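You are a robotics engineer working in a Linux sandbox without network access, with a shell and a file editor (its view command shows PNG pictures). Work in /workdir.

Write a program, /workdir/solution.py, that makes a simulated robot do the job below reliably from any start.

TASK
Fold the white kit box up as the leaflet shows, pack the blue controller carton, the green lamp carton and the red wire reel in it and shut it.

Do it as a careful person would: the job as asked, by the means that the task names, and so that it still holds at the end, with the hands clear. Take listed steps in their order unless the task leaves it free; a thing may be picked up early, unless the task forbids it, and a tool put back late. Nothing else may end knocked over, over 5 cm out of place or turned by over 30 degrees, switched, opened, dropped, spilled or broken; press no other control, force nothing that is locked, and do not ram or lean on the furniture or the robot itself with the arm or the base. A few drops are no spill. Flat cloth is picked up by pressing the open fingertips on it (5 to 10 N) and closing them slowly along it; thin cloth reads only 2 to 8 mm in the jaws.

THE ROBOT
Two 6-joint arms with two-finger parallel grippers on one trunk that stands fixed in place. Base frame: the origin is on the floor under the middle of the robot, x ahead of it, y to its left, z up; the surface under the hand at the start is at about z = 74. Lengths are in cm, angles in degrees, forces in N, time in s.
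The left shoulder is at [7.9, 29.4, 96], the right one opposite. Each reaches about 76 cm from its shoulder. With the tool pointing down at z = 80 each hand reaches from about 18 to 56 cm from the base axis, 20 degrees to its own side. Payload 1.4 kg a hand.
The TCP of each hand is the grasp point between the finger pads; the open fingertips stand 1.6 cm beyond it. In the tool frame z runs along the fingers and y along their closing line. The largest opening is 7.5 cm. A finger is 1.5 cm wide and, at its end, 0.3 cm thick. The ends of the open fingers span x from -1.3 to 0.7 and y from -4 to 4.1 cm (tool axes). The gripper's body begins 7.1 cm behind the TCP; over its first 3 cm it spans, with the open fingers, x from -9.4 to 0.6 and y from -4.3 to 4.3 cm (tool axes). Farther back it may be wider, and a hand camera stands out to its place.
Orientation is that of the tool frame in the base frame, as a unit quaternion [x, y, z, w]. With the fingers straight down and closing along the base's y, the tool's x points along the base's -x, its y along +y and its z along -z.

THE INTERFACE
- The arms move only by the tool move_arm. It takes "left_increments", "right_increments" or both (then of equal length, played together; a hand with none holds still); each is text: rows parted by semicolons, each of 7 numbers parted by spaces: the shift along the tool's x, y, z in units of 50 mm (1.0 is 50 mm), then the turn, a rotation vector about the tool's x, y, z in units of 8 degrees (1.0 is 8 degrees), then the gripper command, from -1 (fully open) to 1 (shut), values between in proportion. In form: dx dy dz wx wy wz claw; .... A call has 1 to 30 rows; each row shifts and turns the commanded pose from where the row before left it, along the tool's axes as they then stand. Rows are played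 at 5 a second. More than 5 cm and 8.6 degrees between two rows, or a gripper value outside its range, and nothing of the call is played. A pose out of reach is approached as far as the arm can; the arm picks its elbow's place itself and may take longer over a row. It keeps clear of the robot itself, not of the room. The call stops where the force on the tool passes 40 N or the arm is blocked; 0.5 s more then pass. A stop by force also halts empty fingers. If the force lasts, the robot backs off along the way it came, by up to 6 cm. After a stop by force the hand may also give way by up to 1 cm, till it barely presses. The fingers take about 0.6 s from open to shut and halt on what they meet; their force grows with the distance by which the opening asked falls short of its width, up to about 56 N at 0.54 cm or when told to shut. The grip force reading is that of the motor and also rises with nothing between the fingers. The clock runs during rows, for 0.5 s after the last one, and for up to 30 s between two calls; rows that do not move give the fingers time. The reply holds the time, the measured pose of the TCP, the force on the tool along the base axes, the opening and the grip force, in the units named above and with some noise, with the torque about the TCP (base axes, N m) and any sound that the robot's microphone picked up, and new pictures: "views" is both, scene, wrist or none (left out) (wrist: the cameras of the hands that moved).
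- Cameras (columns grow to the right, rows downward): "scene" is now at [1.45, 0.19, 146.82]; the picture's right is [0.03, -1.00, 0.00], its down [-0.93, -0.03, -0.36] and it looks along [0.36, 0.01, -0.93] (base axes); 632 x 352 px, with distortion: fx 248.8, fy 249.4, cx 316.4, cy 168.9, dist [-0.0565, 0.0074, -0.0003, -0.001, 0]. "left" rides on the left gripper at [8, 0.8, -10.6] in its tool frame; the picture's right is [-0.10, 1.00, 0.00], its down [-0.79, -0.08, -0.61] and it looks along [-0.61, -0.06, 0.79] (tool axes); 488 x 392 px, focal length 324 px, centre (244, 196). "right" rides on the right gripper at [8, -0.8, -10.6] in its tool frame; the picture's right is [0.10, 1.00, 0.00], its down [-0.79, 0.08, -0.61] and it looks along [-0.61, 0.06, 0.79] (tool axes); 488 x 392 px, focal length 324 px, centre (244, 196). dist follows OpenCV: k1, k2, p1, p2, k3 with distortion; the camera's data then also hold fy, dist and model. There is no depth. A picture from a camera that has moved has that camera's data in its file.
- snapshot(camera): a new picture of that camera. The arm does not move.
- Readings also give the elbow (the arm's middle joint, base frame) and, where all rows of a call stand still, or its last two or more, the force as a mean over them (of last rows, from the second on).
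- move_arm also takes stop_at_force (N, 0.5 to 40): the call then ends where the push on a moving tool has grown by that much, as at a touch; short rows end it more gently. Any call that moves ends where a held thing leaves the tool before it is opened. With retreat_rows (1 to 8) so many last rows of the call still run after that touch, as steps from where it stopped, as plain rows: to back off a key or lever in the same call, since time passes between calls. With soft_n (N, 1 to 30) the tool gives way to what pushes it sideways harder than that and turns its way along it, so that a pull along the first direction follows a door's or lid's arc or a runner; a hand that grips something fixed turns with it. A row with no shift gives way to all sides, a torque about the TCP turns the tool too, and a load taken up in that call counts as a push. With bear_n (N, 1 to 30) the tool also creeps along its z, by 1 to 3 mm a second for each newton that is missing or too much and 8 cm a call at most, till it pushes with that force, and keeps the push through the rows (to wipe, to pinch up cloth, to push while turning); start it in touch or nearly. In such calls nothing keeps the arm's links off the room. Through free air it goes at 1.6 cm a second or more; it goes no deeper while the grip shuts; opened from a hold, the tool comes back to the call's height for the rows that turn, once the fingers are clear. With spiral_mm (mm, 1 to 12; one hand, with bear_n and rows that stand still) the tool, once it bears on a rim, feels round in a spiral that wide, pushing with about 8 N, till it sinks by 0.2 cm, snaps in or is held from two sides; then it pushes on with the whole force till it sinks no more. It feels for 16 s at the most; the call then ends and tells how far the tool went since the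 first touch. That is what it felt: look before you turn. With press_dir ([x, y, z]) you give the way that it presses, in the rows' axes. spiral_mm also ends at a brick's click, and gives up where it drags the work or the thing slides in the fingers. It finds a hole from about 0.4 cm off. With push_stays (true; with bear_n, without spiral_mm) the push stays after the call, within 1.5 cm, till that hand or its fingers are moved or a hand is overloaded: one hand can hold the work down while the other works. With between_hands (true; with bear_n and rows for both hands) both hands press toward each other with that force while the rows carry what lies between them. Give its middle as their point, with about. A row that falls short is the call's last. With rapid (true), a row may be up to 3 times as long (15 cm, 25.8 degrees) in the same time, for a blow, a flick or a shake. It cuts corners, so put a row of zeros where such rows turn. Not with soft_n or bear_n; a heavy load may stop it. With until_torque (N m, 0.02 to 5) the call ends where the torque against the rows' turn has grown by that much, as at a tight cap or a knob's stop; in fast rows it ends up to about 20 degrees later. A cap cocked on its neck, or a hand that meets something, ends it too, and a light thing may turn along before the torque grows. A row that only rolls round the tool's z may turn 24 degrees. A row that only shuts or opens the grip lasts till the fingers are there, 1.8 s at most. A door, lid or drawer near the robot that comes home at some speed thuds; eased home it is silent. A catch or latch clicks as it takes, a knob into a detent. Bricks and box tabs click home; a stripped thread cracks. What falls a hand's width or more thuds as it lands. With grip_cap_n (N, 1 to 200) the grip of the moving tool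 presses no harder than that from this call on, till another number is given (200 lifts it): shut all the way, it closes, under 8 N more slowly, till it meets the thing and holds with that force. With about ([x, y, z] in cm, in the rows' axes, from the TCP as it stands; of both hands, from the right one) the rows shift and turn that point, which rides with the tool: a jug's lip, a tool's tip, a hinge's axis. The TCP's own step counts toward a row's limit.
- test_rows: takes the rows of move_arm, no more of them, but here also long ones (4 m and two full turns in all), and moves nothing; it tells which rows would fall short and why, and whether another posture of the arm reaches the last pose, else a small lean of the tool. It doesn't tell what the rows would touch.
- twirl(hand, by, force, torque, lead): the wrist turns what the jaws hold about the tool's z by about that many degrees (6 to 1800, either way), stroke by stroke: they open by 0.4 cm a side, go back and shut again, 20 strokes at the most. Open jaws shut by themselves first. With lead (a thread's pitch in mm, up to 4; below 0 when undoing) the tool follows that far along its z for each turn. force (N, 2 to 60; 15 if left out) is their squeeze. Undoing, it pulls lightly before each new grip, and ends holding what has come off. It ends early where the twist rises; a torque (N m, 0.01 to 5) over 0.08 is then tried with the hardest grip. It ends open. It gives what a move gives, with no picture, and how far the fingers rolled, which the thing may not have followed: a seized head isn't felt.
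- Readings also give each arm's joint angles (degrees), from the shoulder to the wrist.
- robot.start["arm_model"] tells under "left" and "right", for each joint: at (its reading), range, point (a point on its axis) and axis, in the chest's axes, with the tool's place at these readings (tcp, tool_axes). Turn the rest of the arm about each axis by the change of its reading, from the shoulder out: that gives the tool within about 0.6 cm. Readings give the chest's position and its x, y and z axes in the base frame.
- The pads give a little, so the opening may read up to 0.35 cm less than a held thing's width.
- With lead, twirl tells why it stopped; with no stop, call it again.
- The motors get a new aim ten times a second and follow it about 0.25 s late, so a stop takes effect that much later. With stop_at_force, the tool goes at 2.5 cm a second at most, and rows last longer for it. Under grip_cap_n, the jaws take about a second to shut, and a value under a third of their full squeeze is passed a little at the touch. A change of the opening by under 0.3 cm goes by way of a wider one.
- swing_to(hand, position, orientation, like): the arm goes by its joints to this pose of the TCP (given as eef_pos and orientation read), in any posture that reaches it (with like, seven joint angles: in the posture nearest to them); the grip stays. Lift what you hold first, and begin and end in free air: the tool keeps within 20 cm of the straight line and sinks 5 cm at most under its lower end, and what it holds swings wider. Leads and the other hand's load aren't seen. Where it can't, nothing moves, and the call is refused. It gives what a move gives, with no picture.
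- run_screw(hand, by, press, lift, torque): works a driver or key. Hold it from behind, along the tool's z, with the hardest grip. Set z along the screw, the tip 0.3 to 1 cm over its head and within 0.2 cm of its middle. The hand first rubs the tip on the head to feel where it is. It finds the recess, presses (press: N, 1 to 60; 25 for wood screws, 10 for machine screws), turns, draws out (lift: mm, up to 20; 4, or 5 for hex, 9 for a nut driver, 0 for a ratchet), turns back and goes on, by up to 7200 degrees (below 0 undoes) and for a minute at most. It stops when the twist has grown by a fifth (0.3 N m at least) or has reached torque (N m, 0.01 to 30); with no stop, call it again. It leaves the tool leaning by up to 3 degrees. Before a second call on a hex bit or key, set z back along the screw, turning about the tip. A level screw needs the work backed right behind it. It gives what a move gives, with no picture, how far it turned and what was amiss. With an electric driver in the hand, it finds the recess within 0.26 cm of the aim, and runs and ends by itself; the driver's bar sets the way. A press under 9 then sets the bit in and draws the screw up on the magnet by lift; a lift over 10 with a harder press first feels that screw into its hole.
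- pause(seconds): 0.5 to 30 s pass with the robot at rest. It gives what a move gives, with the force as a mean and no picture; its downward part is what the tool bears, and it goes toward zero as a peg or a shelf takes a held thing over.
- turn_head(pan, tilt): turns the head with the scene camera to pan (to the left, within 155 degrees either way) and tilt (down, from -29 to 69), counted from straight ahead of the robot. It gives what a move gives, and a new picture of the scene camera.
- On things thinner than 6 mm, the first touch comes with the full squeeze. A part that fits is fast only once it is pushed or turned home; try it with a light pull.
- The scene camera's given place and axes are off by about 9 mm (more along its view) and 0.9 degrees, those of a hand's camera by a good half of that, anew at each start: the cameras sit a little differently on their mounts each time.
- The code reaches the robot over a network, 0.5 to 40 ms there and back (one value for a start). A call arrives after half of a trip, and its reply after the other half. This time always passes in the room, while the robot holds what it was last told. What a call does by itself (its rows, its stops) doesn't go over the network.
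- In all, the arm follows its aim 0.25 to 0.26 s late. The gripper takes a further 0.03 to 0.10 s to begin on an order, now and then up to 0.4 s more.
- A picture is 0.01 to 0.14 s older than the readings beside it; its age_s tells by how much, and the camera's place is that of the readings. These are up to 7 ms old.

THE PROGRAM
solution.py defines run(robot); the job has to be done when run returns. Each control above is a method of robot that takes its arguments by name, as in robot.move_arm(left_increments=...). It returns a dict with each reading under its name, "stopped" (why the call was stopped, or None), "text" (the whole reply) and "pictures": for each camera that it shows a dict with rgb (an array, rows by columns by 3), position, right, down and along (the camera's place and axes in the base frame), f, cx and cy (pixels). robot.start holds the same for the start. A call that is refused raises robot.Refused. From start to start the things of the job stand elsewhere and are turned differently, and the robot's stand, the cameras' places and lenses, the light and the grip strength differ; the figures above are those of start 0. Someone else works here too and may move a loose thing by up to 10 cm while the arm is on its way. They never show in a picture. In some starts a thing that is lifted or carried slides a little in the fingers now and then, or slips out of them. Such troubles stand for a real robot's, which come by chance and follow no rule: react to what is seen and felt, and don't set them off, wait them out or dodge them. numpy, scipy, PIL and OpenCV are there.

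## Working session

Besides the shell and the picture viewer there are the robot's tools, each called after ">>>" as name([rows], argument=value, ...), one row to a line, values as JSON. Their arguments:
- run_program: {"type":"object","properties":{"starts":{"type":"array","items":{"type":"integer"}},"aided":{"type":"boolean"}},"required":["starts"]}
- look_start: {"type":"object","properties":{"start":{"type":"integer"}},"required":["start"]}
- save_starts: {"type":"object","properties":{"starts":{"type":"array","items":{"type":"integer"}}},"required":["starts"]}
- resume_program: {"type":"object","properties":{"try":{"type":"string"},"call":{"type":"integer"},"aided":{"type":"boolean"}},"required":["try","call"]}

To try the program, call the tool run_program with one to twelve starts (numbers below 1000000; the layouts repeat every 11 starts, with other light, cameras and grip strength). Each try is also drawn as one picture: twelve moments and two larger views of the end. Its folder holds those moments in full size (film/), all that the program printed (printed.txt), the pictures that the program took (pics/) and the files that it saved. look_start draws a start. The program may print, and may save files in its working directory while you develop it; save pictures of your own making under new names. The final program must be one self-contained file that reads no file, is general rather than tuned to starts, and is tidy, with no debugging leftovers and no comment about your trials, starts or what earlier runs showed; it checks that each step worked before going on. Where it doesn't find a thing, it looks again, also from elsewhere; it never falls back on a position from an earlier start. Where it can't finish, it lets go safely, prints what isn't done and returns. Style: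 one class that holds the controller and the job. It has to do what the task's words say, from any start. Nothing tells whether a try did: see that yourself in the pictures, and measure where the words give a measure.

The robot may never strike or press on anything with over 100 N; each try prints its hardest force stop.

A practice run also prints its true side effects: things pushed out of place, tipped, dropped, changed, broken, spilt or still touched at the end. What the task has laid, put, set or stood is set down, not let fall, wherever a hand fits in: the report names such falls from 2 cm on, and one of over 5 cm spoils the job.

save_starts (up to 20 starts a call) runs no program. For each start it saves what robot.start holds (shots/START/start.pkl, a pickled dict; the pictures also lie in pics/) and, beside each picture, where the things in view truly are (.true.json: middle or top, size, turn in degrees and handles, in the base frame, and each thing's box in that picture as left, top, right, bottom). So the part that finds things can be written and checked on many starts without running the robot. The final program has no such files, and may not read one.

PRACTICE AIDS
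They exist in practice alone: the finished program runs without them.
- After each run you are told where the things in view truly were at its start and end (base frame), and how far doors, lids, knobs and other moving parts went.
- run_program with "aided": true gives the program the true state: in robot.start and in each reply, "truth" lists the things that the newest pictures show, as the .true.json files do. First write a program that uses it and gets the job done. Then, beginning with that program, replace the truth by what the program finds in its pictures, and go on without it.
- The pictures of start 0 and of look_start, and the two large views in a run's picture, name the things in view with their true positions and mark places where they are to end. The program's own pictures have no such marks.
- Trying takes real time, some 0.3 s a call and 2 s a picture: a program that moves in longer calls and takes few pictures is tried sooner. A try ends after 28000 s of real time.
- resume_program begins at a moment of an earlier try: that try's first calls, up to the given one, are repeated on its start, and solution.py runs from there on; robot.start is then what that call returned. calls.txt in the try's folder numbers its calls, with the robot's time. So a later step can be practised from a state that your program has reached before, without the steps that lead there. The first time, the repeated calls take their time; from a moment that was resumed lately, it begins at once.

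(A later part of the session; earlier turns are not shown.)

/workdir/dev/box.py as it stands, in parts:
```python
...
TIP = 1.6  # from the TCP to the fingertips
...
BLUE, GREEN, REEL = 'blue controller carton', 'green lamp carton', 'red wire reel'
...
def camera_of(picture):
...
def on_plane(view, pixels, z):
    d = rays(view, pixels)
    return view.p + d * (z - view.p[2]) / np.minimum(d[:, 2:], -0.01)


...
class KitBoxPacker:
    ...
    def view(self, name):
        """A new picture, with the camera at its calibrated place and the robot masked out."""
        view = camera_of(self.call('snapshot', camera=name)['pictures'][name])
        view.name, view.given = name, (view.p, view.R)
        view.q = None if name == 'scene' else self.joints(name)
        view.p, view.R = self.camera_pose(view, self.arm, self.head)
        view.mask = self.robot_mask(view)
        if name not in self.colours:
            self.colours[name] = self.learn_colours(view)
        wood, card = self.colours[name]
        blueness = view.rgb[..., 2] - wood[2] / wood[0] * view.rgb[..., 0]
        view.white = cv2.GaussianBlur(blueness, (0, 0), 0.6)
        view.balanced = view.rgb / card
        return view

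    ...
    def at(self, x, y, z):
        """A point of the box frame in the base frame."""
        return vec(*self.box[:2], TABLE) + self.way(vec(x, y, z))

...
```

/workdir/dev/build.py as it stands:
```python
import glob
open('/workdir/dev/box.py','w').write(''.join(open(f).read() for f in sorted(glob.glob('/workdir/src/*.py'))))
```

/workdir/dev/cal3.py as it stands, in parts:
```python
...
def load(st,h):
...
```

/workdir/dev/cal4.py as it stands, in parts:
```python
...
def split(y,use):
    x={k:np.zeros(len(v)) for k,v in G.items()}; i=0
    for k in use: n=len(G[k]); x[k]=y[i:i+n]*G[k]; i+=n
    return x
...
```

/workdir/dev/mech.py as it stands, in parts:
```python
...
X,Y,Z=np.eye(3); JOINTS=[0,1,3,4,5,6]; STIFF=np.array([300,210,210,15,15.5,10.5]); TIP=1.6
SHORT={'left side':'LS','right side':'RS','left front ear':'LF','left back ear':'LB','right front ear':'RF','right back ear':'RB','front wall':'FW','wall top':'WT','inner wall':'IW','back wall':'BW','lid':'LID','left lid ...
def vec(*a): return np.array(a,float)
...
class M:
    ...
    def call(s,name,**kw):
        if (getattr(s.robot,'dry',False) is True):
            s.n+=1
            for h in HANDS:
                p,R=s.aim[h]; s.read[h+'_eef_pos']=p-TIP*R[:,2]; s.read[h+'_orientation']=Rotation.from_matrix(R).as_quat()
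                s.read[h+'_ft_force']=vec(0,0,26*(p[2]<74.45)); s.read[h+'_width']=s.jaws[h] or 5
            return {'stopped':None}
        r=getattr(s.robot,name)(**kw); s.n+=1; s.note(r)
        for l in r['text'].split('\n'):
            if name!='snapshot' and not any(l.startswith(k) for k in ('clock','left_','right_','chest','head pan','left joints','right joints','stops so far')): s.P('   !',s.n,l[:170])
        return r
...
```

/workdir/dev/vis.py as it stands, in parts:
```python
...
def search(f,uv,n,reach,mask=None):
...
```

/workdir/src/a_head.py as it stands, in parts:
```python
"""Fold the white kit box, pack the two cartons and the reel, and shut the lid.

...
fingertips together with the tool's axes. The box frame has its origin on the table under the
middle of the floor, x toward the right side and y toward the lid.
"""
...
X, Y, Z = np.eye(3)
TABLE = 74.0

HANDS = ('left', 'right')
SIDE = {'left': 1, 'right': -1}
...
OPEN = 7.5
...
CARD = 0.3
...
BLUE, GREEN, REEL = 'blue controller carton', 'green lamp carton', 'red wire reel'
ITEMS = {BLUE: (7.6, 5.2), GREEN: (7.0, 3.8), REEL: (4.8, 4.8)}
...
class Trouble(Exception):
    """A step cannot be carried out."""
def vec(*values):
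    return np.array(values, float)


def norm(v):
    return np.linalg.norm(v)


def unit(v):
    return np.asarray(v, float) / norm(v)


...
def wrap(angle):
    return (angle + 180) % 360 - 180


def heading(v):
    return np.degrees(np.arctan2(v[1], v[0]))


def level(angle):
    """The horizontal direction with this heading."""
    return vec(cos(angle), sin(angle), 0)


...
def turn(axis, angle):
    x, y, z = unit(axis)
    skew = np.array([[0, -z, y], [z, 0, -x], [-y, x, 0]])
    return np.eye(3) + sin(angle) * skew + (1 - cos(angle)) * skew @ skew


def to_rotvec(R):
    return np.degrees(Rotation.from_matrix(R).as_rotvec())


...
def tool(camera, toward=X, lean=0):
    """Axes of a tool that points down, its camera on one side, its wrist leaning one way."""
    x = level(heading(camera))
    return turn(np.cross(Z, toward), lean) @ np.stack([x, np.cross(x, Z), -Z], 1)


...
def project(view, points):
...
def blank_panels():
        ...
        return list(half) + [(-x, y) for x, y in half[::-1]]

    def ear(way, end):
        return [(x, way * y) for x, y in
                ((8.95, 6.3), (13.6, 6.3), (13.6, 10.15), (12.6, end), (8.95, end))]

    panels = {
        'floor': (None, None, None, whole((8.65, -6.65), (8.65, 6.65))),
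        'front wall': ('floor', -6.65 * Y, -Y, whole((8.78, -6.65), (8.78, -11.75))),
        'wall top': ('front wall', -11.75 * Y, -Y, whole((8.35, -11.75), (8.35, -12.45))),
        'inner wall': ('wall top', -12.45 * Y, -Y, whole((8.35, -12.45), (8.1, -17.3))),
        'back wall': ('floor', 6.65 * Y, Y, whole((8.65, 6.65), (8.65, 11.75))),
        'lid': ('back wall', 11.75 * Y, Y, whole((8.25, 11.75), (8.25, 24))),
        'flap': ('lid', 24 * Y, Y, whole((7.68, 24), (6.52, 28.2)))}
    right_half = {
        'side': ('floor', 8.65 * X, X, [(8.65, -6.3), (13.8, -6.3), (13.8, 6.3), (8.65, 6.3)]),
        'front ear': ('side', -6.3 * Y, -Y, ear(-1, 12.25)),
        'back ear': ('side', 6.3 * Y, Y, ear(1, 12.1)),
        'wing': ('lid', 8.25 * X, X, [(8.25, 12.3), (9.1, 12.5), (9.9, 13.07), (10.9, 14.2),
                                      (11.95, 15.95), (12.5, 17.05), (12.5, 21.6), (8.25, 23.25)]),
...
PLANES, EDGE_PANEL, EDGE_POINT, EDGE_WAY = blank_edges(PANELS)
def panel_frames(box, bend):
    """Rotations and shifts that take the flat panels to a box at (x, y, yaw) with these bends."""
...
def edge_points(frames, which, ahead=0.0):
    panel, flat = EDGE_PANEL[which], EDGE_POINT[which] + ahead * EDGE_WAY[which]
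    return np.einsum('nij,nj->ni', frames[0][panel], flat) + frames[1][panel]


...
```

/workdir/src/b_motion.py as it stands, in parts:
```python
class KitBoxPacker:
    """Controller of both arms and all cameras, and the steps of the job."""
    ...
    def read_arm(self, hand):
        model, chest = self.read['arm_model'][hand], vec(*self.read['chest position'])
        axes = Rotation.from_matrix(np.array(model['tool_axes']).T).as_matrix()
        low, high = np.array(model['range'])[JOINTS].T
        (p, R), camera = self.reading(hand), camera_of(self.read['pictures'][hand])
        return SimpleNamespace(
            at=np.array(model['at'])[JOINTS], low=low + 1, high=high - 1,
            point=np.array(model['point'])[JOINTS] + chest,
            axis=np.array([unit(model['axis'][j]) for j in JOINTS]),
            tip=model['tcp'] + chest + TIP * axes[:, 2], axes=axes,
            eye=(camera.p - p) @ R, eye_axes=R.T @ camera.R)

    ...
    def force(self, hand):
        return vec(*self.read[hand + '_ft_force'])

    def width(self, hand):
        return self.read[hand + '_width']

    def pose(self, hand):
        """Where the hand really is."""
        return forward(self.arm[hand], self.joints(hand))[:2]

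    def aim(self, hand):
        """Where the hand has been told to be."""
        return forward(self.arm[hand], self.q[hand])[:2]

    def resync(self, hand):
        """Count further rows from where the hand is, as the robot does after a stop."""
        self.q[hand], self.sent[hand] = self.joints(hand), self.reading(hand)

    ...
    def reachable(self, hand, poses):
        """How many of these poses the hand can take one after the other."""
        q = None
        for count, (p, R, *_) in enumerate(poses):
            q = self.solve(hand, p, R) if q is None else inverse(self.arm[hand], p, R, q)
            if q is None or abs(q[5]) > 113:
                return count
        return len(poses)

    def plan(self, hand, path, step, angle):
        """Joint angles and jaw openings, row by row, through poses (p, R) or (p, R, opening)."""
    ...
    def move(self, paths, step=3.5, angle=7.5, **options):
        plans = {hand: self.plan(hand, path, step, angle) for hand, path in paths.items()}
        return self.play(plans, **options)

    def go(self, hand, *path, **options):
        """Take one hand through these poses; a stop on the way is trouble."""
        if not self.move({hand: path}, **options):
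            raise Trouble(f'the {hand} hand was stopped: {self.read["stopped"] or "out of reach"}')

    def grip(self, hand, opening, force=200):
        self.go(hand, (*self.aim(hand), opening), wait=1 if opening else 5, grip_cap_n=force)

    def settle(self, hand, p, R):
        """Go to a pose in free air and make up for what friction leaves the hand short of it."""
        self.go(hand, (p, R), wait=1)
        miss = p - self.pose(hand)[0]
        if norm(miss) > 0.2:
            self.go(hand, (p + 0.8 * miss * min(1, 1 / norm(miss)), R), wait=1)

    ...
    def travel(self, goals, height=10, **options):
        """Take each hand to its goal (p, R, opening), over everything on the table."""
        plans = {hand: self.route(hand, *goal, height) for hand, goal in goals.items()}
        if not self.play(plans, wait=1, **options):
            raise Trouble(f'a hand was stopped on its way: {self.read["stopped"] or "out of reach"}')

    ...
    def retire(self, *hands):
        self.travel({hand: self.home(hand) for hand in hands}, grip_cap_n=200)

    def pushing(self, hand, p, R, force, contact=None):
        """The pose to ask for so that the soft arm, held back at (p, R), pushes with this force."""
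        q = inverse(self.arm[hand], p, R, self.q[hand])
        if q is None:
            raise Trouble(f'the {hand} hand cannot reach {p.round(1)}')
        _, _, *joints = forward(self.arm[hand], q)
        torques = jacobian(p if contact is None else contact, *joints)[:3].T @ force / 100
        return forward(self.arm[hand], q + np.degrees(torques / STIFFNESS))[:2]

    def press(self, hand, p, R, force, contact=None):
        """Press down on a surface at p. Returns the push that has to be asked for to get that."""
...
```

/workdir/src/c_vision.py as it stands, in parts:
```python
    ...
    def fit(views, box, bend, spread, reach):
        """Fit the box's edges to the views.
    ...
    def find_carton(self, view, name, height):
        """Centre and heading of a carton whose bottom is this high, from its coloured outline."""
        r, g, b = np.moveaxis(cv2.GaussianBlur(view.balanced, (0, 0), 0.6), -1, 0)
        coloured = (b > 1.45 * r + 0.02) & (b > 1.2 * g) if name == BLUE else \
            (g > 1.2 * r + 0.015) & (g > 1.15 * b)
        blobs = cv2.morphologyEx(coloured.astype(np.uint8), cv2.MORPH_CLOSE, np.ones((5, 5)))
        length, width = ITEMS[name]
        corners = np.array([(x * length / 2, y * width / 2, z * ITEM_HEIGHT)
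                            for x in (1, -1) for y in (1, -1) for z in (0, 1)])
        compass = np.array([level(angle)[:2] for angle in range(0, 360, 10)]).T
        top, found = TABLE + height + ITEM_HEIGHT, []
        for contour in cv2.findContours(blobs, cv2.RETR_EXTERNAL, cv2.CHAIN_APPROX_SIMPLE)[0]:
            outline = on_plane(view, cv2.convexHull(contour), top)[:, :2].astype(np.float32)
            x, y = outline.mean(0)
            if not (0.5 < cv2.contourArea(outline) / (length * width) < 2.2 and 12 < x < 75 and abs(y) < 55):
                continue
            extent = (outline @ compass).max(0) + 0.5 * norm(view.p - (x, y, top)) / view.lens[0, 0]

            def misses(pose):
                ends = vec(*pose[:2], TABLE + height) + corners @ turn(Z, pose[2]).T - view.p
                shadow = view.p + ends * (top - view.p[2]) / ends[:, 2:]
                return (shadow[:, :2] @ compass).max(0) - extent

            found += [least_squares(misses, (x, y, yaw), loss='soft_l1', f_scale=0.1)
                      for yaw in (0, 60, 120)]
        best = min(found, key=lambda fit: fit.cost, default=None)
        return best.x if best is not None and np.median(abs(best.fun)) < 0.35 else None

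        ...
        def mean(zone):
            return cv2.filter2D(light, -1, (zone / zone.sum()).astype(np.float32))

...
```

```bash
cd /workdir; python3 - <<'E'
s=open('src/b_motion.py').read()
s=s.replace("""            if q is None or abs(q[5]) > 113:
                return count
""","""            rear = min((p + R @ corner)[0] for corner in (vec(10, 0, -12), vec(-9.4, 0, -9)))
            if q is None or abs(q[5]) > 113 or rear < STAND:
                return count
""")
s=s.replace("""    def pushing(self""","""    def back_off(self):
        \"\"\"Let go of the box, draw both hands out the way they point, and take them aside.\"\"\"
        for hand in sorted(HANDS, key=lambda hand: -self.pose(hand)[0][2]):
            self.resync(hand)
            p, R = self.pose(hand)
            if p[2] < TABLE + 13:
                opening = min(OPEN, self.width(hand) + 1.5 * (self.width(hand) > self.jaws[hand] + 0.1))
                self.move({hand: [(p + 0.3 * Z, R, opening)]}, wait=3)
                for length in (8, 5, 3):
                    if self.reachable(hand, [(p - length * R[:, 2], R)]):
                        self.move({hand: [(p - length * R[:, 2], R)]}, step=1.5)
                        break
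        for hand in sorted(HANDS, key=lambda hand: -SIDE[hand] * self.pose(hand)[0][1]):
            self.retire(hand)

    def persist(self, action, *arguments, tries=4):
        \"\"\"Do a step; after trouble, back off and begin it again with a new look.\"\"\"
        for left in reversed(range(tries)):
            try:
                return action(*arguments)
            except Trouble:
                if not left:
                    raise
                self.back_off()

    def pushing(self""")
open('src/b_motion.py','w').write(s)
s=open('src/a_head.py').read()
s=s.replace("TABLE = 74.0\n","TABLE = 74.0\nSTAND = 14.0  # the grippers stay ahead of this x, clear of the robot's own stand\n")
open('src/a_head.py','w').write(s)
E
cat > src/d_items.py <<'E'
    def locate(self, *names):
        """Find these items from the head, and if need be from other places with the hands."""
        missing = set(names)
        for x, y in ((None, None), (24, 46), (40, 22), (26, 14)):
            cameras = ['scene']
            if x is not None:
                self.travel({hand: (vec(x, y * SIDE[hand], TABLE + 19), tool(-X), OPEN) for hand in HANDS})
                cameras += HANDS
            for camera in cameras:
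                view = self.view(camera) if missing else None
                for name in sorted(missing):
                    place = self.find_item(view, name)
                    if place is not None:
                        self.items[name] = place
                        missing.remove(name)
            if not missing:
                return self.retire(*HANDS) if x is not None else None
        raise Trouble('not found: ' + ', '.join(sorted(missing)))

    # ---------------------------------------------------------------- carrying the items

    def grasps(self, name, hands=HANDS):
        """The ways to take an item across its width from above, the most upright first."""
        x, y, yaw = self.items[name]
        for lean in (0, 8, 16, 24):
            for hand in sorted(hands, key=lambda hand: -SIDE[hand] * y):
                inward = unit((self.arm[hand].point[0] - (x, y, 0)) * [1, 1, 0])
                ways = [inward, -X, Y, -Y] if name == REEL else [level(yaw), -level(yaw)]
                for camera in sorted(ways, key=lambda way: -way @ inward):
                    R = tool(camera, camera * np.sign(camera @ inward), lean)
                    if self.reachable(hand, [(vec(x, y, TABLE + z), R) for z in (5, 0.5, 8)]) == 3:
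                        yield hand, R

    def pick(self, name, choose):
        """Take an item. `choose` turns the possible grasps into a hand, its axes and a plan."""
        hand = None
        for _ in range(4):
            before = self.items[name]
            last, (hand, R, plan) = hand, choose(self.grasps(name))
            if last not in (None, hand):
                self.retire(last)
            self.travel({hand: (vec(*before[:2], TABLE + 6), R, OPEN)}, height=8, grip_cap_n=200)
            seen = self.find_item(self.view(hand), name)
            if seen is None:
                self.retire(hand)
                self.locate(name)
                continue
            self.items[name] = seen
            twist = wrap(2 * (seen[2] - before[2])) / 2
            if norm((seen - before)[:2]) < 1.2 and abs(twist) < 8:
                break
        else:
            raise Trouble(f'the {name} does not stay where it is seen')
        p, R = vec(*seen[:2], TABLE + 0.5), turn(Z, twist) @ R
        self.settle(hand, p + 2.3 * Z, R)
        self.go(hand, (p, R), stop_at_force=14)
        self.grip(hand, 0, 14)
        if abs(self.width(hand) + 0.1 - ITEMS[name][1]) > 0.45:
            raise Trouble(f'the {name} is not between the fingers')
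        return hand, plan

    def release(self, hand, p, R):
        """Set a held item down with the fingertips at p, let go of it and rise."""
        self.move({hand: [(p, R)]}, step=1, stop_at_force=12)
        p, R = self.aim(hand)
        if p[2] > TABLE + 1.6:
            raise Trouble('something is in the way of the item')
        self.grip(hand, min(OPEN, self.width(hand) + 0.9))
        self.go(hand, (p - 2.5 * R[:, 2], R), (p - 2.5 * R[:, 2] + 5 * Z, R), step=2)

    def parking_place(self, name, grasps):
        """A grasp, and a free place for the item beside the working area with the tool's axes there."""
        outline = edge_points(panel_frames(self.box, self.bend), np.arange(0, len(EDGE_POINT), 8))
        others = [place[:2] for other, place in self.items.items() if other != name]
        for hand, R in grasps:
            axes = turn(Z, 180 - heading(R[:, 0])) @ R
            for y in (38, 41, 44):
                for x in sorted(np.arange(max(self.table_edge + 7, 27), 52), key=lambda x: abs(x - 33)):
                    p = vec(x, y * SIDE[hand], TABLE + 0.55)
                    if (np.linalg.norm(outline - p, axis=1).min() > 7
                            and all(norm(p[:2] - other) > 10 for other in others)
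                            and self.reachable(hand, [(p, axes), (p + 8 * Z, axes)]) == 2):
                        return hand, R, (p, axes)
        raise Trouble(f'there is no way to put the {name} aside')

    def park(self, name):
        """Put an item aside if it lies where the box is to be worked on."""
        self.locate(name)
        if abs(self.items[name][1]) > 35.5:
            return
        hand, (p, R) = self.pick(name, lambda grasps: self.parking_place(name, grasps))
        line = np.linspace(self.items[name][:2], p[:2], 20)
        blocked = any(np.linalg.norm(line - place[:2], axis=1).min() < 9
                      for other, place in self.items.items() if other != name)
        height = 3.2 if blocked else 1.8
        self.travel({hand: (vec(*p[:2], TABLE + height), R, 0)}, height=height)
        self.release(hand, p, R)
        seen = self.find_item(self.view(hand), name)
        self.retire(hand)
        if seen is None or abs(seen[1]) < 34:
            raise Trouble(f'the {name} has not arrived at the side')
        self.items[name] = seen

    # ---------------------------------------------------------------- moving the box

    def slide(self, spots, to):
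        """Press on the flat blank at these spots and draw it toward the pose `to`."""
        axes = {hand: tool(-X, SIDE[hand] * Y, 12) for hand in spots}
        self.travel({hand: (spots[hand] + 2 * Z, axes[hand], 0) for hand in spots}, height=7, grip_cap_n=200)
        asked = {hand: self.press(hand, spots[hand], axes[hand], 9) for hand in spots}
        origin, change = self.at(0, 0, 0), to - self.box
        paths = {hand: [] for hand in spots}
        for part in np.linspace(0, 1, int(norm(change[:2]) + abs(change[2]) / 5) + 3):
            for hand, spot in spots.items():
                p = origin + part * vec(*change[:2], 0) + turn(Z, part * change[2]) @ (spot - origin)
                paths[hand].append(self.pushing(hand, p, axes[hand], -asked[hand] * Z))
        if not self.move(paths, wait=1):
            raise Trouble('the blank does not slide')
        self.move({hand: [(path[-1][0] + (TABLE + 1.3 - path[-1][0][2]) * Z, axes[hand])]
                   for hand, path in paths.items()}, step=0.3)
        self.box = to
        self.retire(*spots)

    def line_up(self):
        """Bring the blank in front of the robot, its lid pointing away."""
        goal = vec(max(min(36, self.leaflet - 32), self.table_edge + 6), 0, -90)
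        for _ in range(10):
            self.look(moved=2)
            shift, spin = (goal - self.box)[:2], wrap(goal[2] - self.box[2])
            middle = self.at(0, 0, CARD)
            if norm(shift) < 1.5 and abs(spin) < 4:
                return
            if norm(shift) > 6 or abs(spin) < 4:
                hand = 'left' if middle[1] > 0 else 'right'
                spot = middle + 4 * unit((self.arm[hand].point[0] - middle) * [1, 1, 0])
                self.slide({hand: spot}, vec(*goal[:2], self.box[2]))
            else:
                spin = spin / np.ceil(abs(spin) / 50)
                self.slide({hand: middle + 10.5 * SIDE[hand] * level(90 - spin / 2) for hand in HANDS},
                           vec(*goal[:2], self.box[2] + spin))
        raise Trouble('the blank cannot be lined up')

E
cat > src/y_job.py <<'E'
    # ---------------------------------------------------------------- the job

    def prepare(self):
        self.persist(self.survey)
        self.persist(self.calibrate)
        self.locate(*ITEMS)
        for name in sorted(ITEMS, key=lambda name: -abs(self.items[name][1])):
            self.persist(self.park, name)
        self.persist(self.line_up)
        self.persist(self.calibrate)

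    def steps(self):
        return [('make room', self.prepare)]

    def work(self):
        steps = self.steps()
        for done, (_, step) in enumerate(steps):
            try:
                step()
            except (Trouble, self.robot.Refused) as trouble:
                print(f'Stopped: {trouble}. Not done: ' + '; '.join(text for text, _ in steps[done:]) + '.')
                return


def run(robot):
    KitBoxPacker(robot).work()
E
cat > dev/harness.py <<'E'
"""dev wrapper: logs against truth, checkpoints and resume"""
import sys,glob,pickle,time,traceback,os
sys.path.insert(0,'/workdir/dev')
from box import *
np.set_printoptions(precision=2,suppress=True,linewidth=200)
SH={'left side':'LS','right side':'RS','left front ear':'LF','left back ear':'LB','right front ear':'RF','right back ear':'RB','front wall':'FW','wall top':'WT','inner wall':'IW','back wall':'BW','lid':'LID','left wing':'LW','right wing':'RW','flap':'FL'}
class Dev(KitBoxPacker):
    until=None; watch=(); verbose=False
    def __init__(s,robot):
        s.f=open('log.txt','a'); s.t0=time.time()
        if 'arm_model' in robot.start and robot.start['clock']<0.01:
            s.n=0; s.T={}; s.stage=0; super().__init__(robot); s.note(robot.start)
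        else:
            key=(round(robot.start['clock'],1),tuple(robot.start['left_eef_pos']),tuple(robot.start['right_eef_pos'])); best=None
            for f in sorted(glob.glob('/workdir/runs/*/ck*.key')):
                k=pickle.load(open(f,'rb')); d=abs(k[0]-key[0])+norm(np.subtract(k[1],key[1]))+norm(np.subtract(k[2],key[2]))
                if best is None or d<=best[0]: best=d,f
            assert best[0]<0.6,best
            s.__dict__.update(pickle.load(open(best[1][:-4]+'.pkl','rb'))); s.robot=robot; s.P('resumed',best)
    def P(s,*a): print(s.n,*a,file=s.f,flush=True)
    def note(s,r):
        for t in r.get('truth') or []:
            s.T[t['name'].replace('white kit box ','').replace('lid wing','wing').replace('lid flap','flap').replace('white kit box','box')]=t
    def call(s,control,**kw):
        r=super().call(control,**kw); s.n+=1; s.note(r)
        if control!='snapshot':
            for l in r['text'].split('\n'):
                if not l.startswith(('clock','left_','right_','chest','head pan','left joints','right joints','stops so far')): s.P('  !',l[:170])
        if s.verbose and control!='snapshot': s.rep(sys._getframe(1).f_code.co_name)
        return r
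    def rep(s,tag=''):
        st=[f.name for f in traceback.extract_stack() if f.filename.endswith('box.py') and f.name not in('call','play','move','go','persist')]
        b=s.T.get('box'); t=' '
        for h in HANDS:
            p,R=s.pose(h); Rb=turn(Z,s.box[2])
            if p[2]<TABLE+14: t+='%s%s F%s w%.1f '%(h[0],((p-s.at(0,0,0))@Rb).round(1),(s.force(h)@Rb).round(0).astype(int),s.width(h))
        s.P('/'.join(st[-2:])+t+' '.join('%s=%.0f'%(SH[k],s.T[k]['now']) for k in s.watch if k in s.T),*(['box',b['centre'],b['yaw'],b['tilt']] if b else []))
    def view(s,name):
        v=super().view(name)
        pickle.dump(dict(name=v.name,p=v.p,R=v.R,lens=v.lens,dist=v.dist,mask=v.mask,rgb=v.rgb.astype(np.uint8),colours=s.colours[name],box=s.box,bend=dict(s.bend),T=dict(s.T)),open('v%04d.pkl'%s.n,'wb')); return v
    def compare(s):
        b=s.T.get('box')
        t='box %s'%s.box.round(1)+(' err %s'%vec(*(s.box[:2]-b['centre'][:2]),wrap(s.box[2]-b['yaw'])).round(1) if b else '')
        return t+' '+' '.join('%s=%.0f%s'%(SH[k],v,'(%.0f)'%s.T[k]['now'] if k in s.T and abs(v-s.T[k]['now'])>2.5 else '') for k,v in s.bend.items() if abs(v)>3 or abs(s.T.get(k,{'now':0})['now'])>3)
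    def look(s,*a,**kw):
        f=super().look(*a,**kw); s.P('look',''.join(c[0] for c in a),'%.2f'%f.share,s.compare()); return f
    def survey(s):
        super().survey(); s.P('survey',s.compare(),'edge',s.table_edge,'leaflet',s.leaflet)
    def calibrate(s):
        t=time.time(); super().calibrate(); s.P('calibrated',s.compare(),len(s.sightings[-1][1]),'tips',[len(v) for v in s.tips.values()],'%.0fs'%(time.time()-t),*[(s.nominal[h].at-s.arm[h].at).round(1) for h in HANDS])
    def find_item(s,view,name,height=0.):
        p=super().find_item(view,name,height); t=s.T.get(name)
        s.P('item',name[:4],view.name[0],None if p is None else p.round(1),'' if p is None or not t else 'err %s'%vec(*(p[:2]-t['centre'][:2]),0 if name==REEL else wrap(2*(p[2]-t['yaw']))/2).round(1)); return p
    def persist(s,action,*a,**kw):
        def logged(*a):
            try: return action(*a)
            except Trouble as e:
                s.P('TROUBLE',e,[f.name for f in traceback.extract_tb(e.__traceback__)][1:]); s.rep()
                if getattr(s,'strict',False): raise RuntimeError(e)
                raise
        return super().persist(logged,*a,**kw)
    def mark(s,tag):
        s.call('pause',seconds=0.5); s.P('MARK',tag,'clock',s.read['clock'],'real %.0f'%(time.time()-s.t0))
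        pickle.dump((round(s.read['clock'],1),tuple(s.read['left_eef_pos']),tuple(s.read['right_eef_pos'])),open('ck%04d.key'%s.n,'wb'))
        d={k:v for k,v in s.__dict__.items() if k not in('robot','f','t0','until','watch','verbose','strict')}; d['read']={k:v for k,v in s.read.items() if k not in('pictures','truth')}
        pickle.dump(d,open('ck%04d.pkl'%s.n,'wb'))
    def work(s):
        steps=s.steps()
        try:
            while s.stage<min(len(steps),s.until or 99):
                steps[s.stage][1](); s.stage+=1; s.mark('%d %s'%(s.stage,steps[s.stage-1][0]))
        except Exception as e:
            s.P('FAILED',traceback.format_exc()[-700:]); print('FAILED',e)
E
cat > solution.py <<'E'
import sys; sys.path.insert(0,'/workdir/dev')
from harness import *
def run(robot):
    s=Dev(robot); s.work()
E
python3 dev/build.py; cat > dev/offline.py <<'E'
"""survey + item finding on saved pictures"""
import sys; sys.path.insert(0,'/workdir/dev')
from harness import *
os.chdir('/workdir/tmp')
class Fake:
    Refused=KeyError
    def __init__(s,st):
        s.start=pickle.load(open('/workdir/runs/046_start%d/r000.pkl'%st,'rb')); s.r=pickle.load(open('/workdir/runs/046_start%d/r002.pkl'%st,'rb'))
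    def __getattr__(s,k): return lambda **kw:s.r
for st in (0,2,14,17):
    s=Dev(Fake(st)); s.f=sys.stdout; t=time.time(); s.survey(); print(time.time()-t); v=s.view('scene')
    for n in ITEMS: s.find_item(v,n)
    print(time.time()-t)
    im=v.rgb[...,::-1].astype(np.uint8).copy(); im[v.mask>0]//=2; cv2.imwrite('a.png',cv2.resize(im,None,fx=2,fy=2))
E
timeout 200 python3 dev/offline.py
```

```text
3 survey box [ 40.6   5.1 -72.4] err [-0.8 -0.2 -0.4]  edge 24.5 leaflet 77.0
0.4864377975463867
4 item blue s None 
4 item gree s None 
4 item red  s [ 37.2 -15.9   0. ] err [-0.9  0.2  0. ]
0.9517912864685059
3 survey box [ 37.6   6.3 -93.9] err [ 0.4 -0.8  0.1]  edge 20.0 leaflet 70.5
0.5987606048583984
4 item blue s None 
4 item gree s [ 22.5 -30.4  74.1] err [ 1.1 -1.8 -1.9]
4 item red  s [ 56.2 -28.8   0. ] err [ 1.7 -1.8  0. ]
1.0491437911987305
3 survey box [ 39.6   5.1 -64.8] err [-0.7  0.8  0.2]  edge 20.0 leaflet 77.5
0.7385830879211426
4 item blue s [36.4 27.7 77.8] err [-0.3  1.4  2.8]
4 item gree s [ 39.9 -20.3  90. ] err [0.1 0.4 4. ]
4 item red  s [ 55.2 -14.7   0. ] err [0.1 0.7 0. ]
1.3328754901885986
3 survey box [ 42.   -2.6 -68.3] err [1.6 0.2 0.7]  edge 21.0 leaflet 67.0
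0.7614696025848389
4 item blue s None 
4 item gree s None 
4 item red  s [ 26.6 -30.2   0. ] err [1.2 1.2 0. ]
1.352743148803711
```

```bash
cd /workdir; cat > dev/t1.py <<'E'
import sys; sys.path.insert(0,'/workdir/dev')
from harness import *
os.chdir('/workdir/tmp')
class Fake:
    Refused=KeyError
    def __init__(s,st):
        s.start=pickle.load(open('/workdir/runs/046_start%d/r000.pkl'%st,'rb')); s.r=pickle.load(open('/workdir/runs/046_start%d/r002.pkl'%st,'rb'))
    def __getattr__(s,k): return lambda **kw:s.r
rows=[]
for st in (0,2,14,17):
    s=Dev(Fake(st)); s.survey(); v=s.view('scene'); row=[]; print(s.colours)
    r,g,b=np.moveaxis(cv2.GaussianBlur(v.balanced,(0,0),0.6),-1,0)
    for n,m in ((BLUE,(b>1.45*r+.02)&(b>1.2*g)),(GREEN,(g>1.2*r+.015)&(g>1.15*b))):
        u=project(v,vec(*s.T[n]['centre'])).astype(int); sl=np.s_[u[1]-24:u[1]+24,u[0]-24:u[0]+24]
        row+=[(v.balanced[sl][...,::-1]*220).clip(0,255).astype(np.uint8),np.repeat(m[sl][...,None],3,2).astype(np.uint8)*255]
    rows.append(np.hstack(row))
cv2.imwrite('a.png',cv2.resize(np.vstack(rows),None,fx=5,fy=5,interpolation=0))
E
python3 dev/t1.py
```

```text
{'scene': (array([166.44, 125.75,  85.85], dtype=float32), array([222.4 , 200.38, 179.62], dtype=float32))}
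{'scene': (array([156.23, 122.88,  86.94], dtype=float32), array([211.88, 198.92, 183.38], dtype=float32))}
{'scene': (array([160.72, 126.66,  88.55], dtype=float32), array([221.81, 209.76, 191.2 ], dtype=float32))}
{'scene': (array([146.95, 115.44,  81.47], dtype=float32), array([203.7 , 190.64, 174.36], dtype=float32))}
```

View /workdir/tmp/a.png

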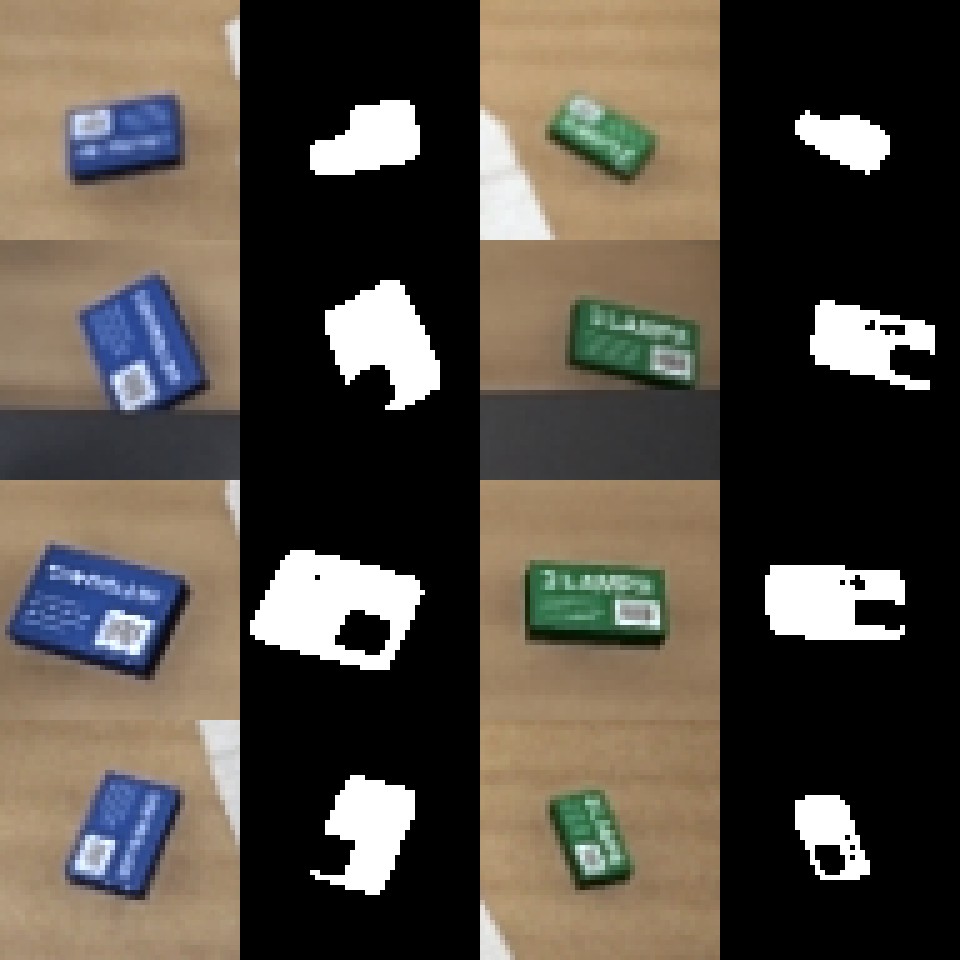

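```bash
cd /workdir; python3 - <<'E'
s=open('src/c_vision.py').read()
s=s.replace("""coloured = (b > 1.45 * r + 0.02) & (b > 1.2 * g) if name == BLUE else \\
            (g > 1.2 * r + 0.015) & (g > 1.15 * b)""","""if name == BLUE:
            coloured = (b > 1.25 * r + 0.03) & (b > 1.15 * g)
        else:
            coloured = (g > 1.12 * r + 0.02) & (g > 1.12 * b)""")
s=s.replace("""            extent = (outline @ compass).max(0) + 0.5 * norm(view.p - (x, y, top)) / view.lens[0, 0]
""","""            extent = (outline @ compass).max(0)
""")
s=s.replace("""                return (shadow[:, :2] @ compass).max(0) - extent

            found += [least_squares(misses, (x, y, yaw), loss='soft_l1', f_scale=0.1)
                      for yaw in (0, 60, 120)]
        best = min(found, key=lambda fit: fit.cost, default=None)
        return best.x if best is not None and np.median(abs(best.fun)) < 0.35 else None""","""                return np.r_[(shadow[:, :2] @ compass).max(0) - extent - pose[3], pose[3]]

            found += [least_squares(misses, (x, y, yaw, 0.1), loss='cauchy', f_scale=0.15)
                      for yaw in (0, 45, 90, 135)]
        found = [fit for fit in found if np.median(abs(fit.fun)) < 0.3 and abs(fit.x[3] - 0.2) < 0.6]
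        return min(found, key=lambda fit: fit.cost).x[:3] if found else None""")
open('src/c_vision.py','w').write(s)
E
python3 dev/build.py; timeout 200 python3 dev/offline.py | grep item; python3 - <<'E'
import sys; sys.path.insert(0,'/workdir/dev')
from box import *
import pickle
for st in (0,2,14,17):
    r=pickle.load(open('/workdir/runs/046_start%d/r002.pkl'%st,'rb')); v=camera_of(r['pictures']['scene']); g=v.rgb[:,300:330].mean(1); c=g[:,2]/g[:,0]
    row=next(i for i in range(345,100,-1) if c[i]<0.85 and i<300)
    print(st,v.p,row,on_plane(v,[(315,row)],89.3),on_plane(v,[(315,row)],74))
E
```

```text
4 item blue s [47.3 29.1 95.7] err [-0.9 -0.3 -5.3]
4 item gree s [ 52.8 -11.4  55.9] err [-1.   0.2  0.9]
4 item red  s [ 37.2 -15.9   0. ] err [-0.9  0.2  0. ]
4 item blue s [23.6 27.6 31.4] err [ 1.2 -0.9  0.4]
4 item gree s [ 22.5 -30.5  74.3] err [ 1.1 -1.9 -1.7]
4 item red  s [ 56.2 -28.8   0. ] err [ 1.7 -1.8  0. ]
4 item blue s [36.4 27.7 78.2] err [-0.3  1.4  3.2]
4 item gree s [ 39.9 -20.4  86.2] err [0.1 0.3 0.2]
4 item red  s [ 55.2 -14.7   0. ] err [0.1 0.7 0. ]
4 item blue s [ 36.3  17.3 -15.9] err [ 0.8 -0.  -0.9]
4 item gree s [ 50.4 -22.9  14.2] err [0.8 1.  3.2]
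4 item red  s [ 26.6 -30.2   0. ] err [1.2 1.2 0. ]
0 [ 2.7000e+00 -1.0000e-02  1.4784e+02] 293 [[ 5.81601828  0.16368274 89.3       ]] [[ 6.63042005  0.20907642 74.        ]]
2 [ 2.7100e+00 -1.0000e-02  1.4785e+02] 244 [[16.25314993  0.18421673 89.3       ]] [[19.79217971  0.2349685  74.        ]]
14 [2.6900e+00 2.0000e-02 1.4784e+02] 267 [[15.24683511  0.21152747 89.3       ]] [[18.52868645  0.26158505 74.        ]]
17 [  2.96  -0.   147.45] 245 [[16.42742718  0.19829281 89.3       ]] [[19.9708775   0.25046616 74.        ]]
```

```bash
cd /workdir; cat > dev/t2.py <<'E'
import sys,json; sys.path.insert(0,'/workdir/dev')
from harness import *
os.chdir('/workdir/tmp')
class Fake:
    def __init__(s,st): s.start=pickle.load(open('/workdir/shots/%d/start.pkl'%st,'rb'))
for st in range(11):
    s=Dev(Fake(st)); T={}
    for f in glob.glob('/workdir/shots/%d/pics/*.true.json'%st):
        j=json.load(open(f)); T.update({t['name']:t for t in (j if isinstance(j,list) else j['things'])})
    o='%d '%st
    for n in ITEMS:
        if n not in T: o+=' | %s ?'%n[:4]; continue
        s.items[n]=vec(*T[n]['centre'][:2],T[n]['yaw']); g=next(s.grasps(n),None)
        o+=' | %s %s '%(n[:4],s.items[n].round(0))+('NONE' if g is None else '%s cam%d lean%d'%(g[0][0],heading(g[1][:,0]),np.degrees(np.arccos(-g[1][2,2]))+.5))
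    print(o)
E
python3 dev/t2.py; grep -rh "robot's body\|own body\|meet" runs/*/log.txt | cut -c1-200 | sort | uniq | head -5
```

```text
0  | blue [ 48.  29. 101.] l cam101 lean0 | gree [ 54. -12.  55.] r cam-125 lean8 | red  [  38.  -16. -119.] r cam-156 lean0
1  | blue [  41.   30. -129.] l cam-129 lean0 | gree [ 28. -29. 153.] r cam153 lean0 | red  [  38.  -25. -120.] r cam-171 lean0
2  | blue [  22.   28. -149.] NONE | gree [  21.  -29. -104.] r cam-104 lean0 | red  [ 54. -27. -81.] r cam-90 lean0
3  | blue [  37.   26. -105.] l cam-105 lean0 | gree [ 40. -21. -94.] r cam-94 lean0 | red  [ 55. -15. -40.] r cam90 lean0
4  | blue [47. 44. 15.] l cam-165 lean0 | gree [ 42. -18. -95.] r cam-95 lean0 | red  [ 57. -15.  71.] r cam90 lean0
5  | blue [37. 39. 71.] l cam-109 lean0 | gree [ 32. -10. 168.] r cam168 lean0 | red  [ 46. -23. -59.] r cam-169 lean0
6  | blue [ 36.  17. 165.] l cam165 lean0 | gree [  50.  -24. -169.] r cam-169 lean0 | red  [ 25. -31. -29.] r cam175 lean0
7  | blue [34. 22. 58.] l cam-122 lean0 | gree [ 30. -11.  61.] r cam-119 lean0 | red  [ 38. -33. 127.] r cam174 lean0
8  | blue [  22.    1. -106.] l cam74 lean0 | gree [ 51. -18.  44.] r cam-136 lean0 | red  [  32.  -12. -117.] r cam-144 lean0
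9  | blue [ 35.  11. 138.] l cam138 lean0 | gree [ 34.   0. 168.] l cam168 lean0 | red  [ 30. -31.  76.] r cam177 lean0
10  | blue [  24.   26. -136.] l cam-136 lean0 | gree [  32.  -44. -171.] r cam-171 lean0 | red  [  44.  -38. -107.] r cam167 lean0
   ! 546 right hand out of reach, approached as far as the arm can: row 9 (row 9: the arm would meet the other arm; short by 0.3 cm and 4.0 degrees)
   ! 551 right hand out of reach, approached as far as the arm can: row 8 (row 8: the arm would meet the robot's body; short by 1.9 cm and 0.0 degrees)
   ! 554 right hand out of reach, approached as far as the arm can: row 11 (row 11: the arm would meet the other arm; short by 0.2 cm and 3.0 degrees)
   ! 556 right hand out of reach, approached as far as the arm can: row 1 (row 1: the arm would meet the other arm; short by 0.4 cm and 8.0 degrees)
   ! 558 right hand out of reach, approached as far as the arm can: row 1 (row 1: the arm would meet the other arm; short by 1.9 cm and 0.0 degrees)
```

```bash
cd /workdir; cat > solution.py <<'E'
import sys,re; sys.path.insert(0,'/workdir/dev')
from harness import *
def run(robot):
    s=Dev(robot); h='right'; s.retire(*HANDS); first=True
    for y in (-29,-3):
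      for cam in (180,-150,-120,-90,90,120):
        for lean in (0,15,30):
            out=[]
            for z in (0.5,6,12):
                R=tool(level(cam),X,lean); p,R0=s.sent[h]; rows=[]
                for x in [34]+list(range(33,11,-1)):
                    to=vec(x,y,TABLE+z); rows.append(' '.join('%.4f'%v for v in (*((to-TIP*R[:,2]-p+TIP*R0[:,2])@R0/5),*to_rotvec(R0.T@R)/8,-1))); p,R0=to,R
                t=robot.test_rows(right_increments=';'.join(rows))['text']
                if first: s.P(t); first=False
                m=re.search(r'row (\d+): ([^;]*)',t); out.append('ok' if not m else '%d %s'%(35-int(m.group(1)),m.group(2)[-12:]))
            s.P(y,cam,lean,out)
E
python3 dev/build.py
```

```text
(no output)
```

>>> run_program(starts=[2])

```text
start 2: the program ran to its end; ended at 6 s after 109 calls; force stops 0; side effects: none; picture: runs/047_start2/film.png
truly, at the start (base frame, cm): white kit box middle [37.2, 7.1, 74.1], turned -94.0 degrees; blue controller carton middle [22.4, 28.5, 74.9], turned -149.0 degrees; white kit box inside top [37.4, 7.1, 74.3], turned -94.0 degrees; green lamp carton middle [21.4, -28.6, 74.9], turned -104.0 degrees; red wire reel middle [54.5, -27.0, 74.9], turned -81.0 degrees; white kit box front wall middle [28.0, 7.7, 74.1], turned to -0.0 degrees (shut 90.0, open 0.0); white kit box wall top middle [25.1, 7.8, 74.1], turned to -0.0 degrees (shut 90.0, open 0.0); white kit box left front ear middle [28.7, 18.8, 74.1], turned to -0.0 degrees (shut 90.0, open 0.0); white kit box inner wall middle [22.3, 8.0, 74.1], turned to -0.0 degrees (shut 90.0, open 0.0); white kit box right front ear middle [27.3, -3.5, 74.1], turned to -0.0 degrees (shut 90.0, open 0.0); white kit box right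 side middle [36.5, -4.1, 74.1], turned to -0.0 degrees (shut 90.0, open 0.0); white kit box left side middle [37.9, 18.3, 74.1], turned to -0.0 degrees (shut 90.0, open 0.0); white kit box back wall middle [46.4, 6.5, 74.1], turned to -0.0 degrees (shut 90.0, open 0.0); white kit box right back ear middle [45.7, -4.7, 74.1], turned to 0.0 degrees (shut 90.0, open 0.0); white kit box left back ear middle [47.1, 17.7, 74.1], turned to 0.0 degrees (shut 90.0, open 0.0); white kit box lid middle [55.1, 6.0, 74.1], turned to -0.0 degrees (shut 90.0, open 0.0)
truly, at the end (base frame, cm): white kit box middle [37.2, 7.1, 74.1], turned -94.0 degrees; blue controller carton middle [22.4, 28.5, 74.9], turned -149.0 degrees; white kit box inside top [37.4, 7.1, 74.3], turned -94.0 degrees; green lamp carton middle [21.4, -28.6, 74.9], turned -104.0 degrees; red wire reel middle [54.5, -27.0, 74.9], turned -81.0 degrees; white kit box left front ear middle [28.7, 18.8, 74.1], turned to -0.0 degrees (shut 90.0, open 0.0); white kit box left side middle [37.9, 18.3, 74.1], turned to -0.0 degrees (shut 90.0, open 0.0); white kit box left back ear middle [47.1, 17.7, 74.1], turned to 0.0 degrees (shut 90.0, open 0.0); white kit box front wall middle [28.0, 7.7, 74.1], turned to -0.0 degrees (shut 90.0, open 0.0); white kit box wall top middle [25.1, 7.8, 74.1], turned to -0.0 degrees (shut 90.0, open 0.0); white kit box inner wall middle [22.3, 8.0, 74.1], turned to -0.0 degrees (shut 90.0, open 0.0); white kit box right side middle [36.5, -4.1, 74.1], turned to -0.0 degrees (shut 90.0, open 0.0); white kit box right front ear middle [27.3, -3.5, 74.1], turned to -0.0 degrees (shut 90.0, open 0.0); white kit box left lid wing middle [56.0, 16.0, 74.1], turned to 0.0 degrees (shut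 90.0, open 0.0); white kit box back wall middle [46.4, 6.5, 74.1], turned to -0.0 degrees (shut 90.0, open 0.0); white kit box right back ear middle [45.7, -4.7, 74.1], turned to 0.0 degrees (shut 90.0, open 0.0)
truly, parts that move: white kit box front wall turns from 90 (shut) to 0 (open) degrees: -0 at the start, -0 to -0 on the way, -0 at the end; white kit box wall top turns from 90 (shut) to 0 (open) degrees: -0 at the start, -0 to -0 on the way, -0 at the end; white kit box left front ear turns from 90 (shut) to 0 (open) degrees: -0 at the start, -0 to -0 on the way, -0 at the end; white kit box inner wall turns from 90 (shut) to 0 (open) degrees: -0 at the start, -0 to -0 on the way, -0 at the end; white kit box right front ear turns from 90 (shut) to 0 (open) degrees: -0 at the start, -0 to -0 on the way, -0 at the end; white kit box right side turns from 90 (shut) to 0 (open) degrees: -0 at the start, -0 to -0 on the way, -0 at the end; white kit box left side turns from 90 (shut) to 0 (open) degrees: -0 at the start, -0 to -0 on the way, -0 at the end; white kit box back wall turns from 90 (shut) to 0 (open) degrees: -0 at the start, -0 to -0 on the way, -0 at the end
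```

```bash
cd /workdir; cat runs/047*/log.txt | cut -c1-400
```

```text
1 right hand would fall short: row 15, 16, 17, 18, 19, 20, 21, 22, 23 (row 15: the arm would meet the robot's body; short by 0.6 cm and 0.0 degrees; no clear posture reaches the last pose from here)
1 -29 180 0 ["20 robot's body", "22 robot's body", "21 robot's body"]
1 -29 180 15 ["15 robot's body", "18 robot's body", "18 robot's body"]
1 -29 180 30 ["14 robot's body", "16 robot's body", "15 robot's body"]
1 -29 -150 0 ["19 robot's body", "19 robot's body", "17 robot's body"]
1 -29 -150 15 ["18 robot's body", "18 robot's body", "14 robot's body"]
1 -29 -150 30 ["16 robot's body", "18 robot's body", "15 robot's body"]
1 -29 -120 0 ["22 robot's body", "21 robot's body", "17 robot's body"]
1 -29 -120 15 ["19 robot's body", "19 robot's body", "15 robot's body"]
1 -29 -120 30 ["18 robot's body", "19 robot's body", "13 robot's body"]
1 -29 -90 0 ["22 robot's body", "21 robot's body", "18 robot's body"]
1 -29 -90 15 ["20 robot's body", "20 robot's body", "16 robot's body"]
1 -29 -90 30 ["18 robot's body", "19 robot's body", "14 robot's body"]
1 -29 90 0 ["22 robot's body", "21 robot's body", "18 robot's body"]
1 -29 90 15 ["20 robot's body", "20 robot's body", "16 robot's body"]
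1 -29 90 30 ["18 robot's body", "19 robot's body", "14 robot's body"]
1 -29 120 0 ["21 robot's body", "21 robot's body", "18 robot's body"]
1 -29 120 15 ["19 robot's body", "19 robot's body", "15 robot's body"]
1 -29 120 30 ["18 robot's body", "19 robot's body", "13 robot's body"]
1 -3 180 0 ["16 robot's body", "16 robot's body", 'ok']
1 -3 180 15 ["15 robot's body", "16 robot's body", "15 robot's body"]
1 -3 180 30 ["14 robot's body", '34 he shoulder)', '34 he shoulder)']
1 -3 -150 0 ["19 robot's body", "19 robot's body", 'ok']
1 -3 -150 15 ["18 robot's body", "18 robot's body", "14 robot's body"]
1 -3 -150 30 ["16 robot's body", '34 he shoulder)', '34 he shoulder)']
1 -3 -120 0 ["22 robot's body", "21 robot's body", 'ok']
1 -3 -120 15 ["19 robot's body", "19 robot's body", "13 robot's body"]
1 -3 -120 30 ["18 robot's body", '34 he shoulder)', '34 he shoulder)']
1 -3 -90 0 ["22 robot's body", "21 robot's body", 'ok']
1 -3 -90 15 ["20 robot's body", "20 robot's body", "12 robot's body"]
1 -3 -90 30 ["18 robot's body", '34 he shoulder)', '34 he shoulder)']
1 -3 90 0 ['34 he shoulder)', '34 he shoulder)', '34 he shoulder)']
1 -3 90 15 ['34 he shoulder)', '34 he shoulder)', '34 he shoulder)']
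1 -3 90 30 ['32 he shoulder)', '32 he shoulder)', '34 he shoulder)']
1 -3 120 0 ["21 robot's body", "21 robot's body", '17 he shoulder)']
1 -3 120 15 ["19 robot's body", "19 robot's body", "13 robot's body"]
1 -3 120 30 ["18 robot's body", "19 robot's body", '34 he shoulder)']
```

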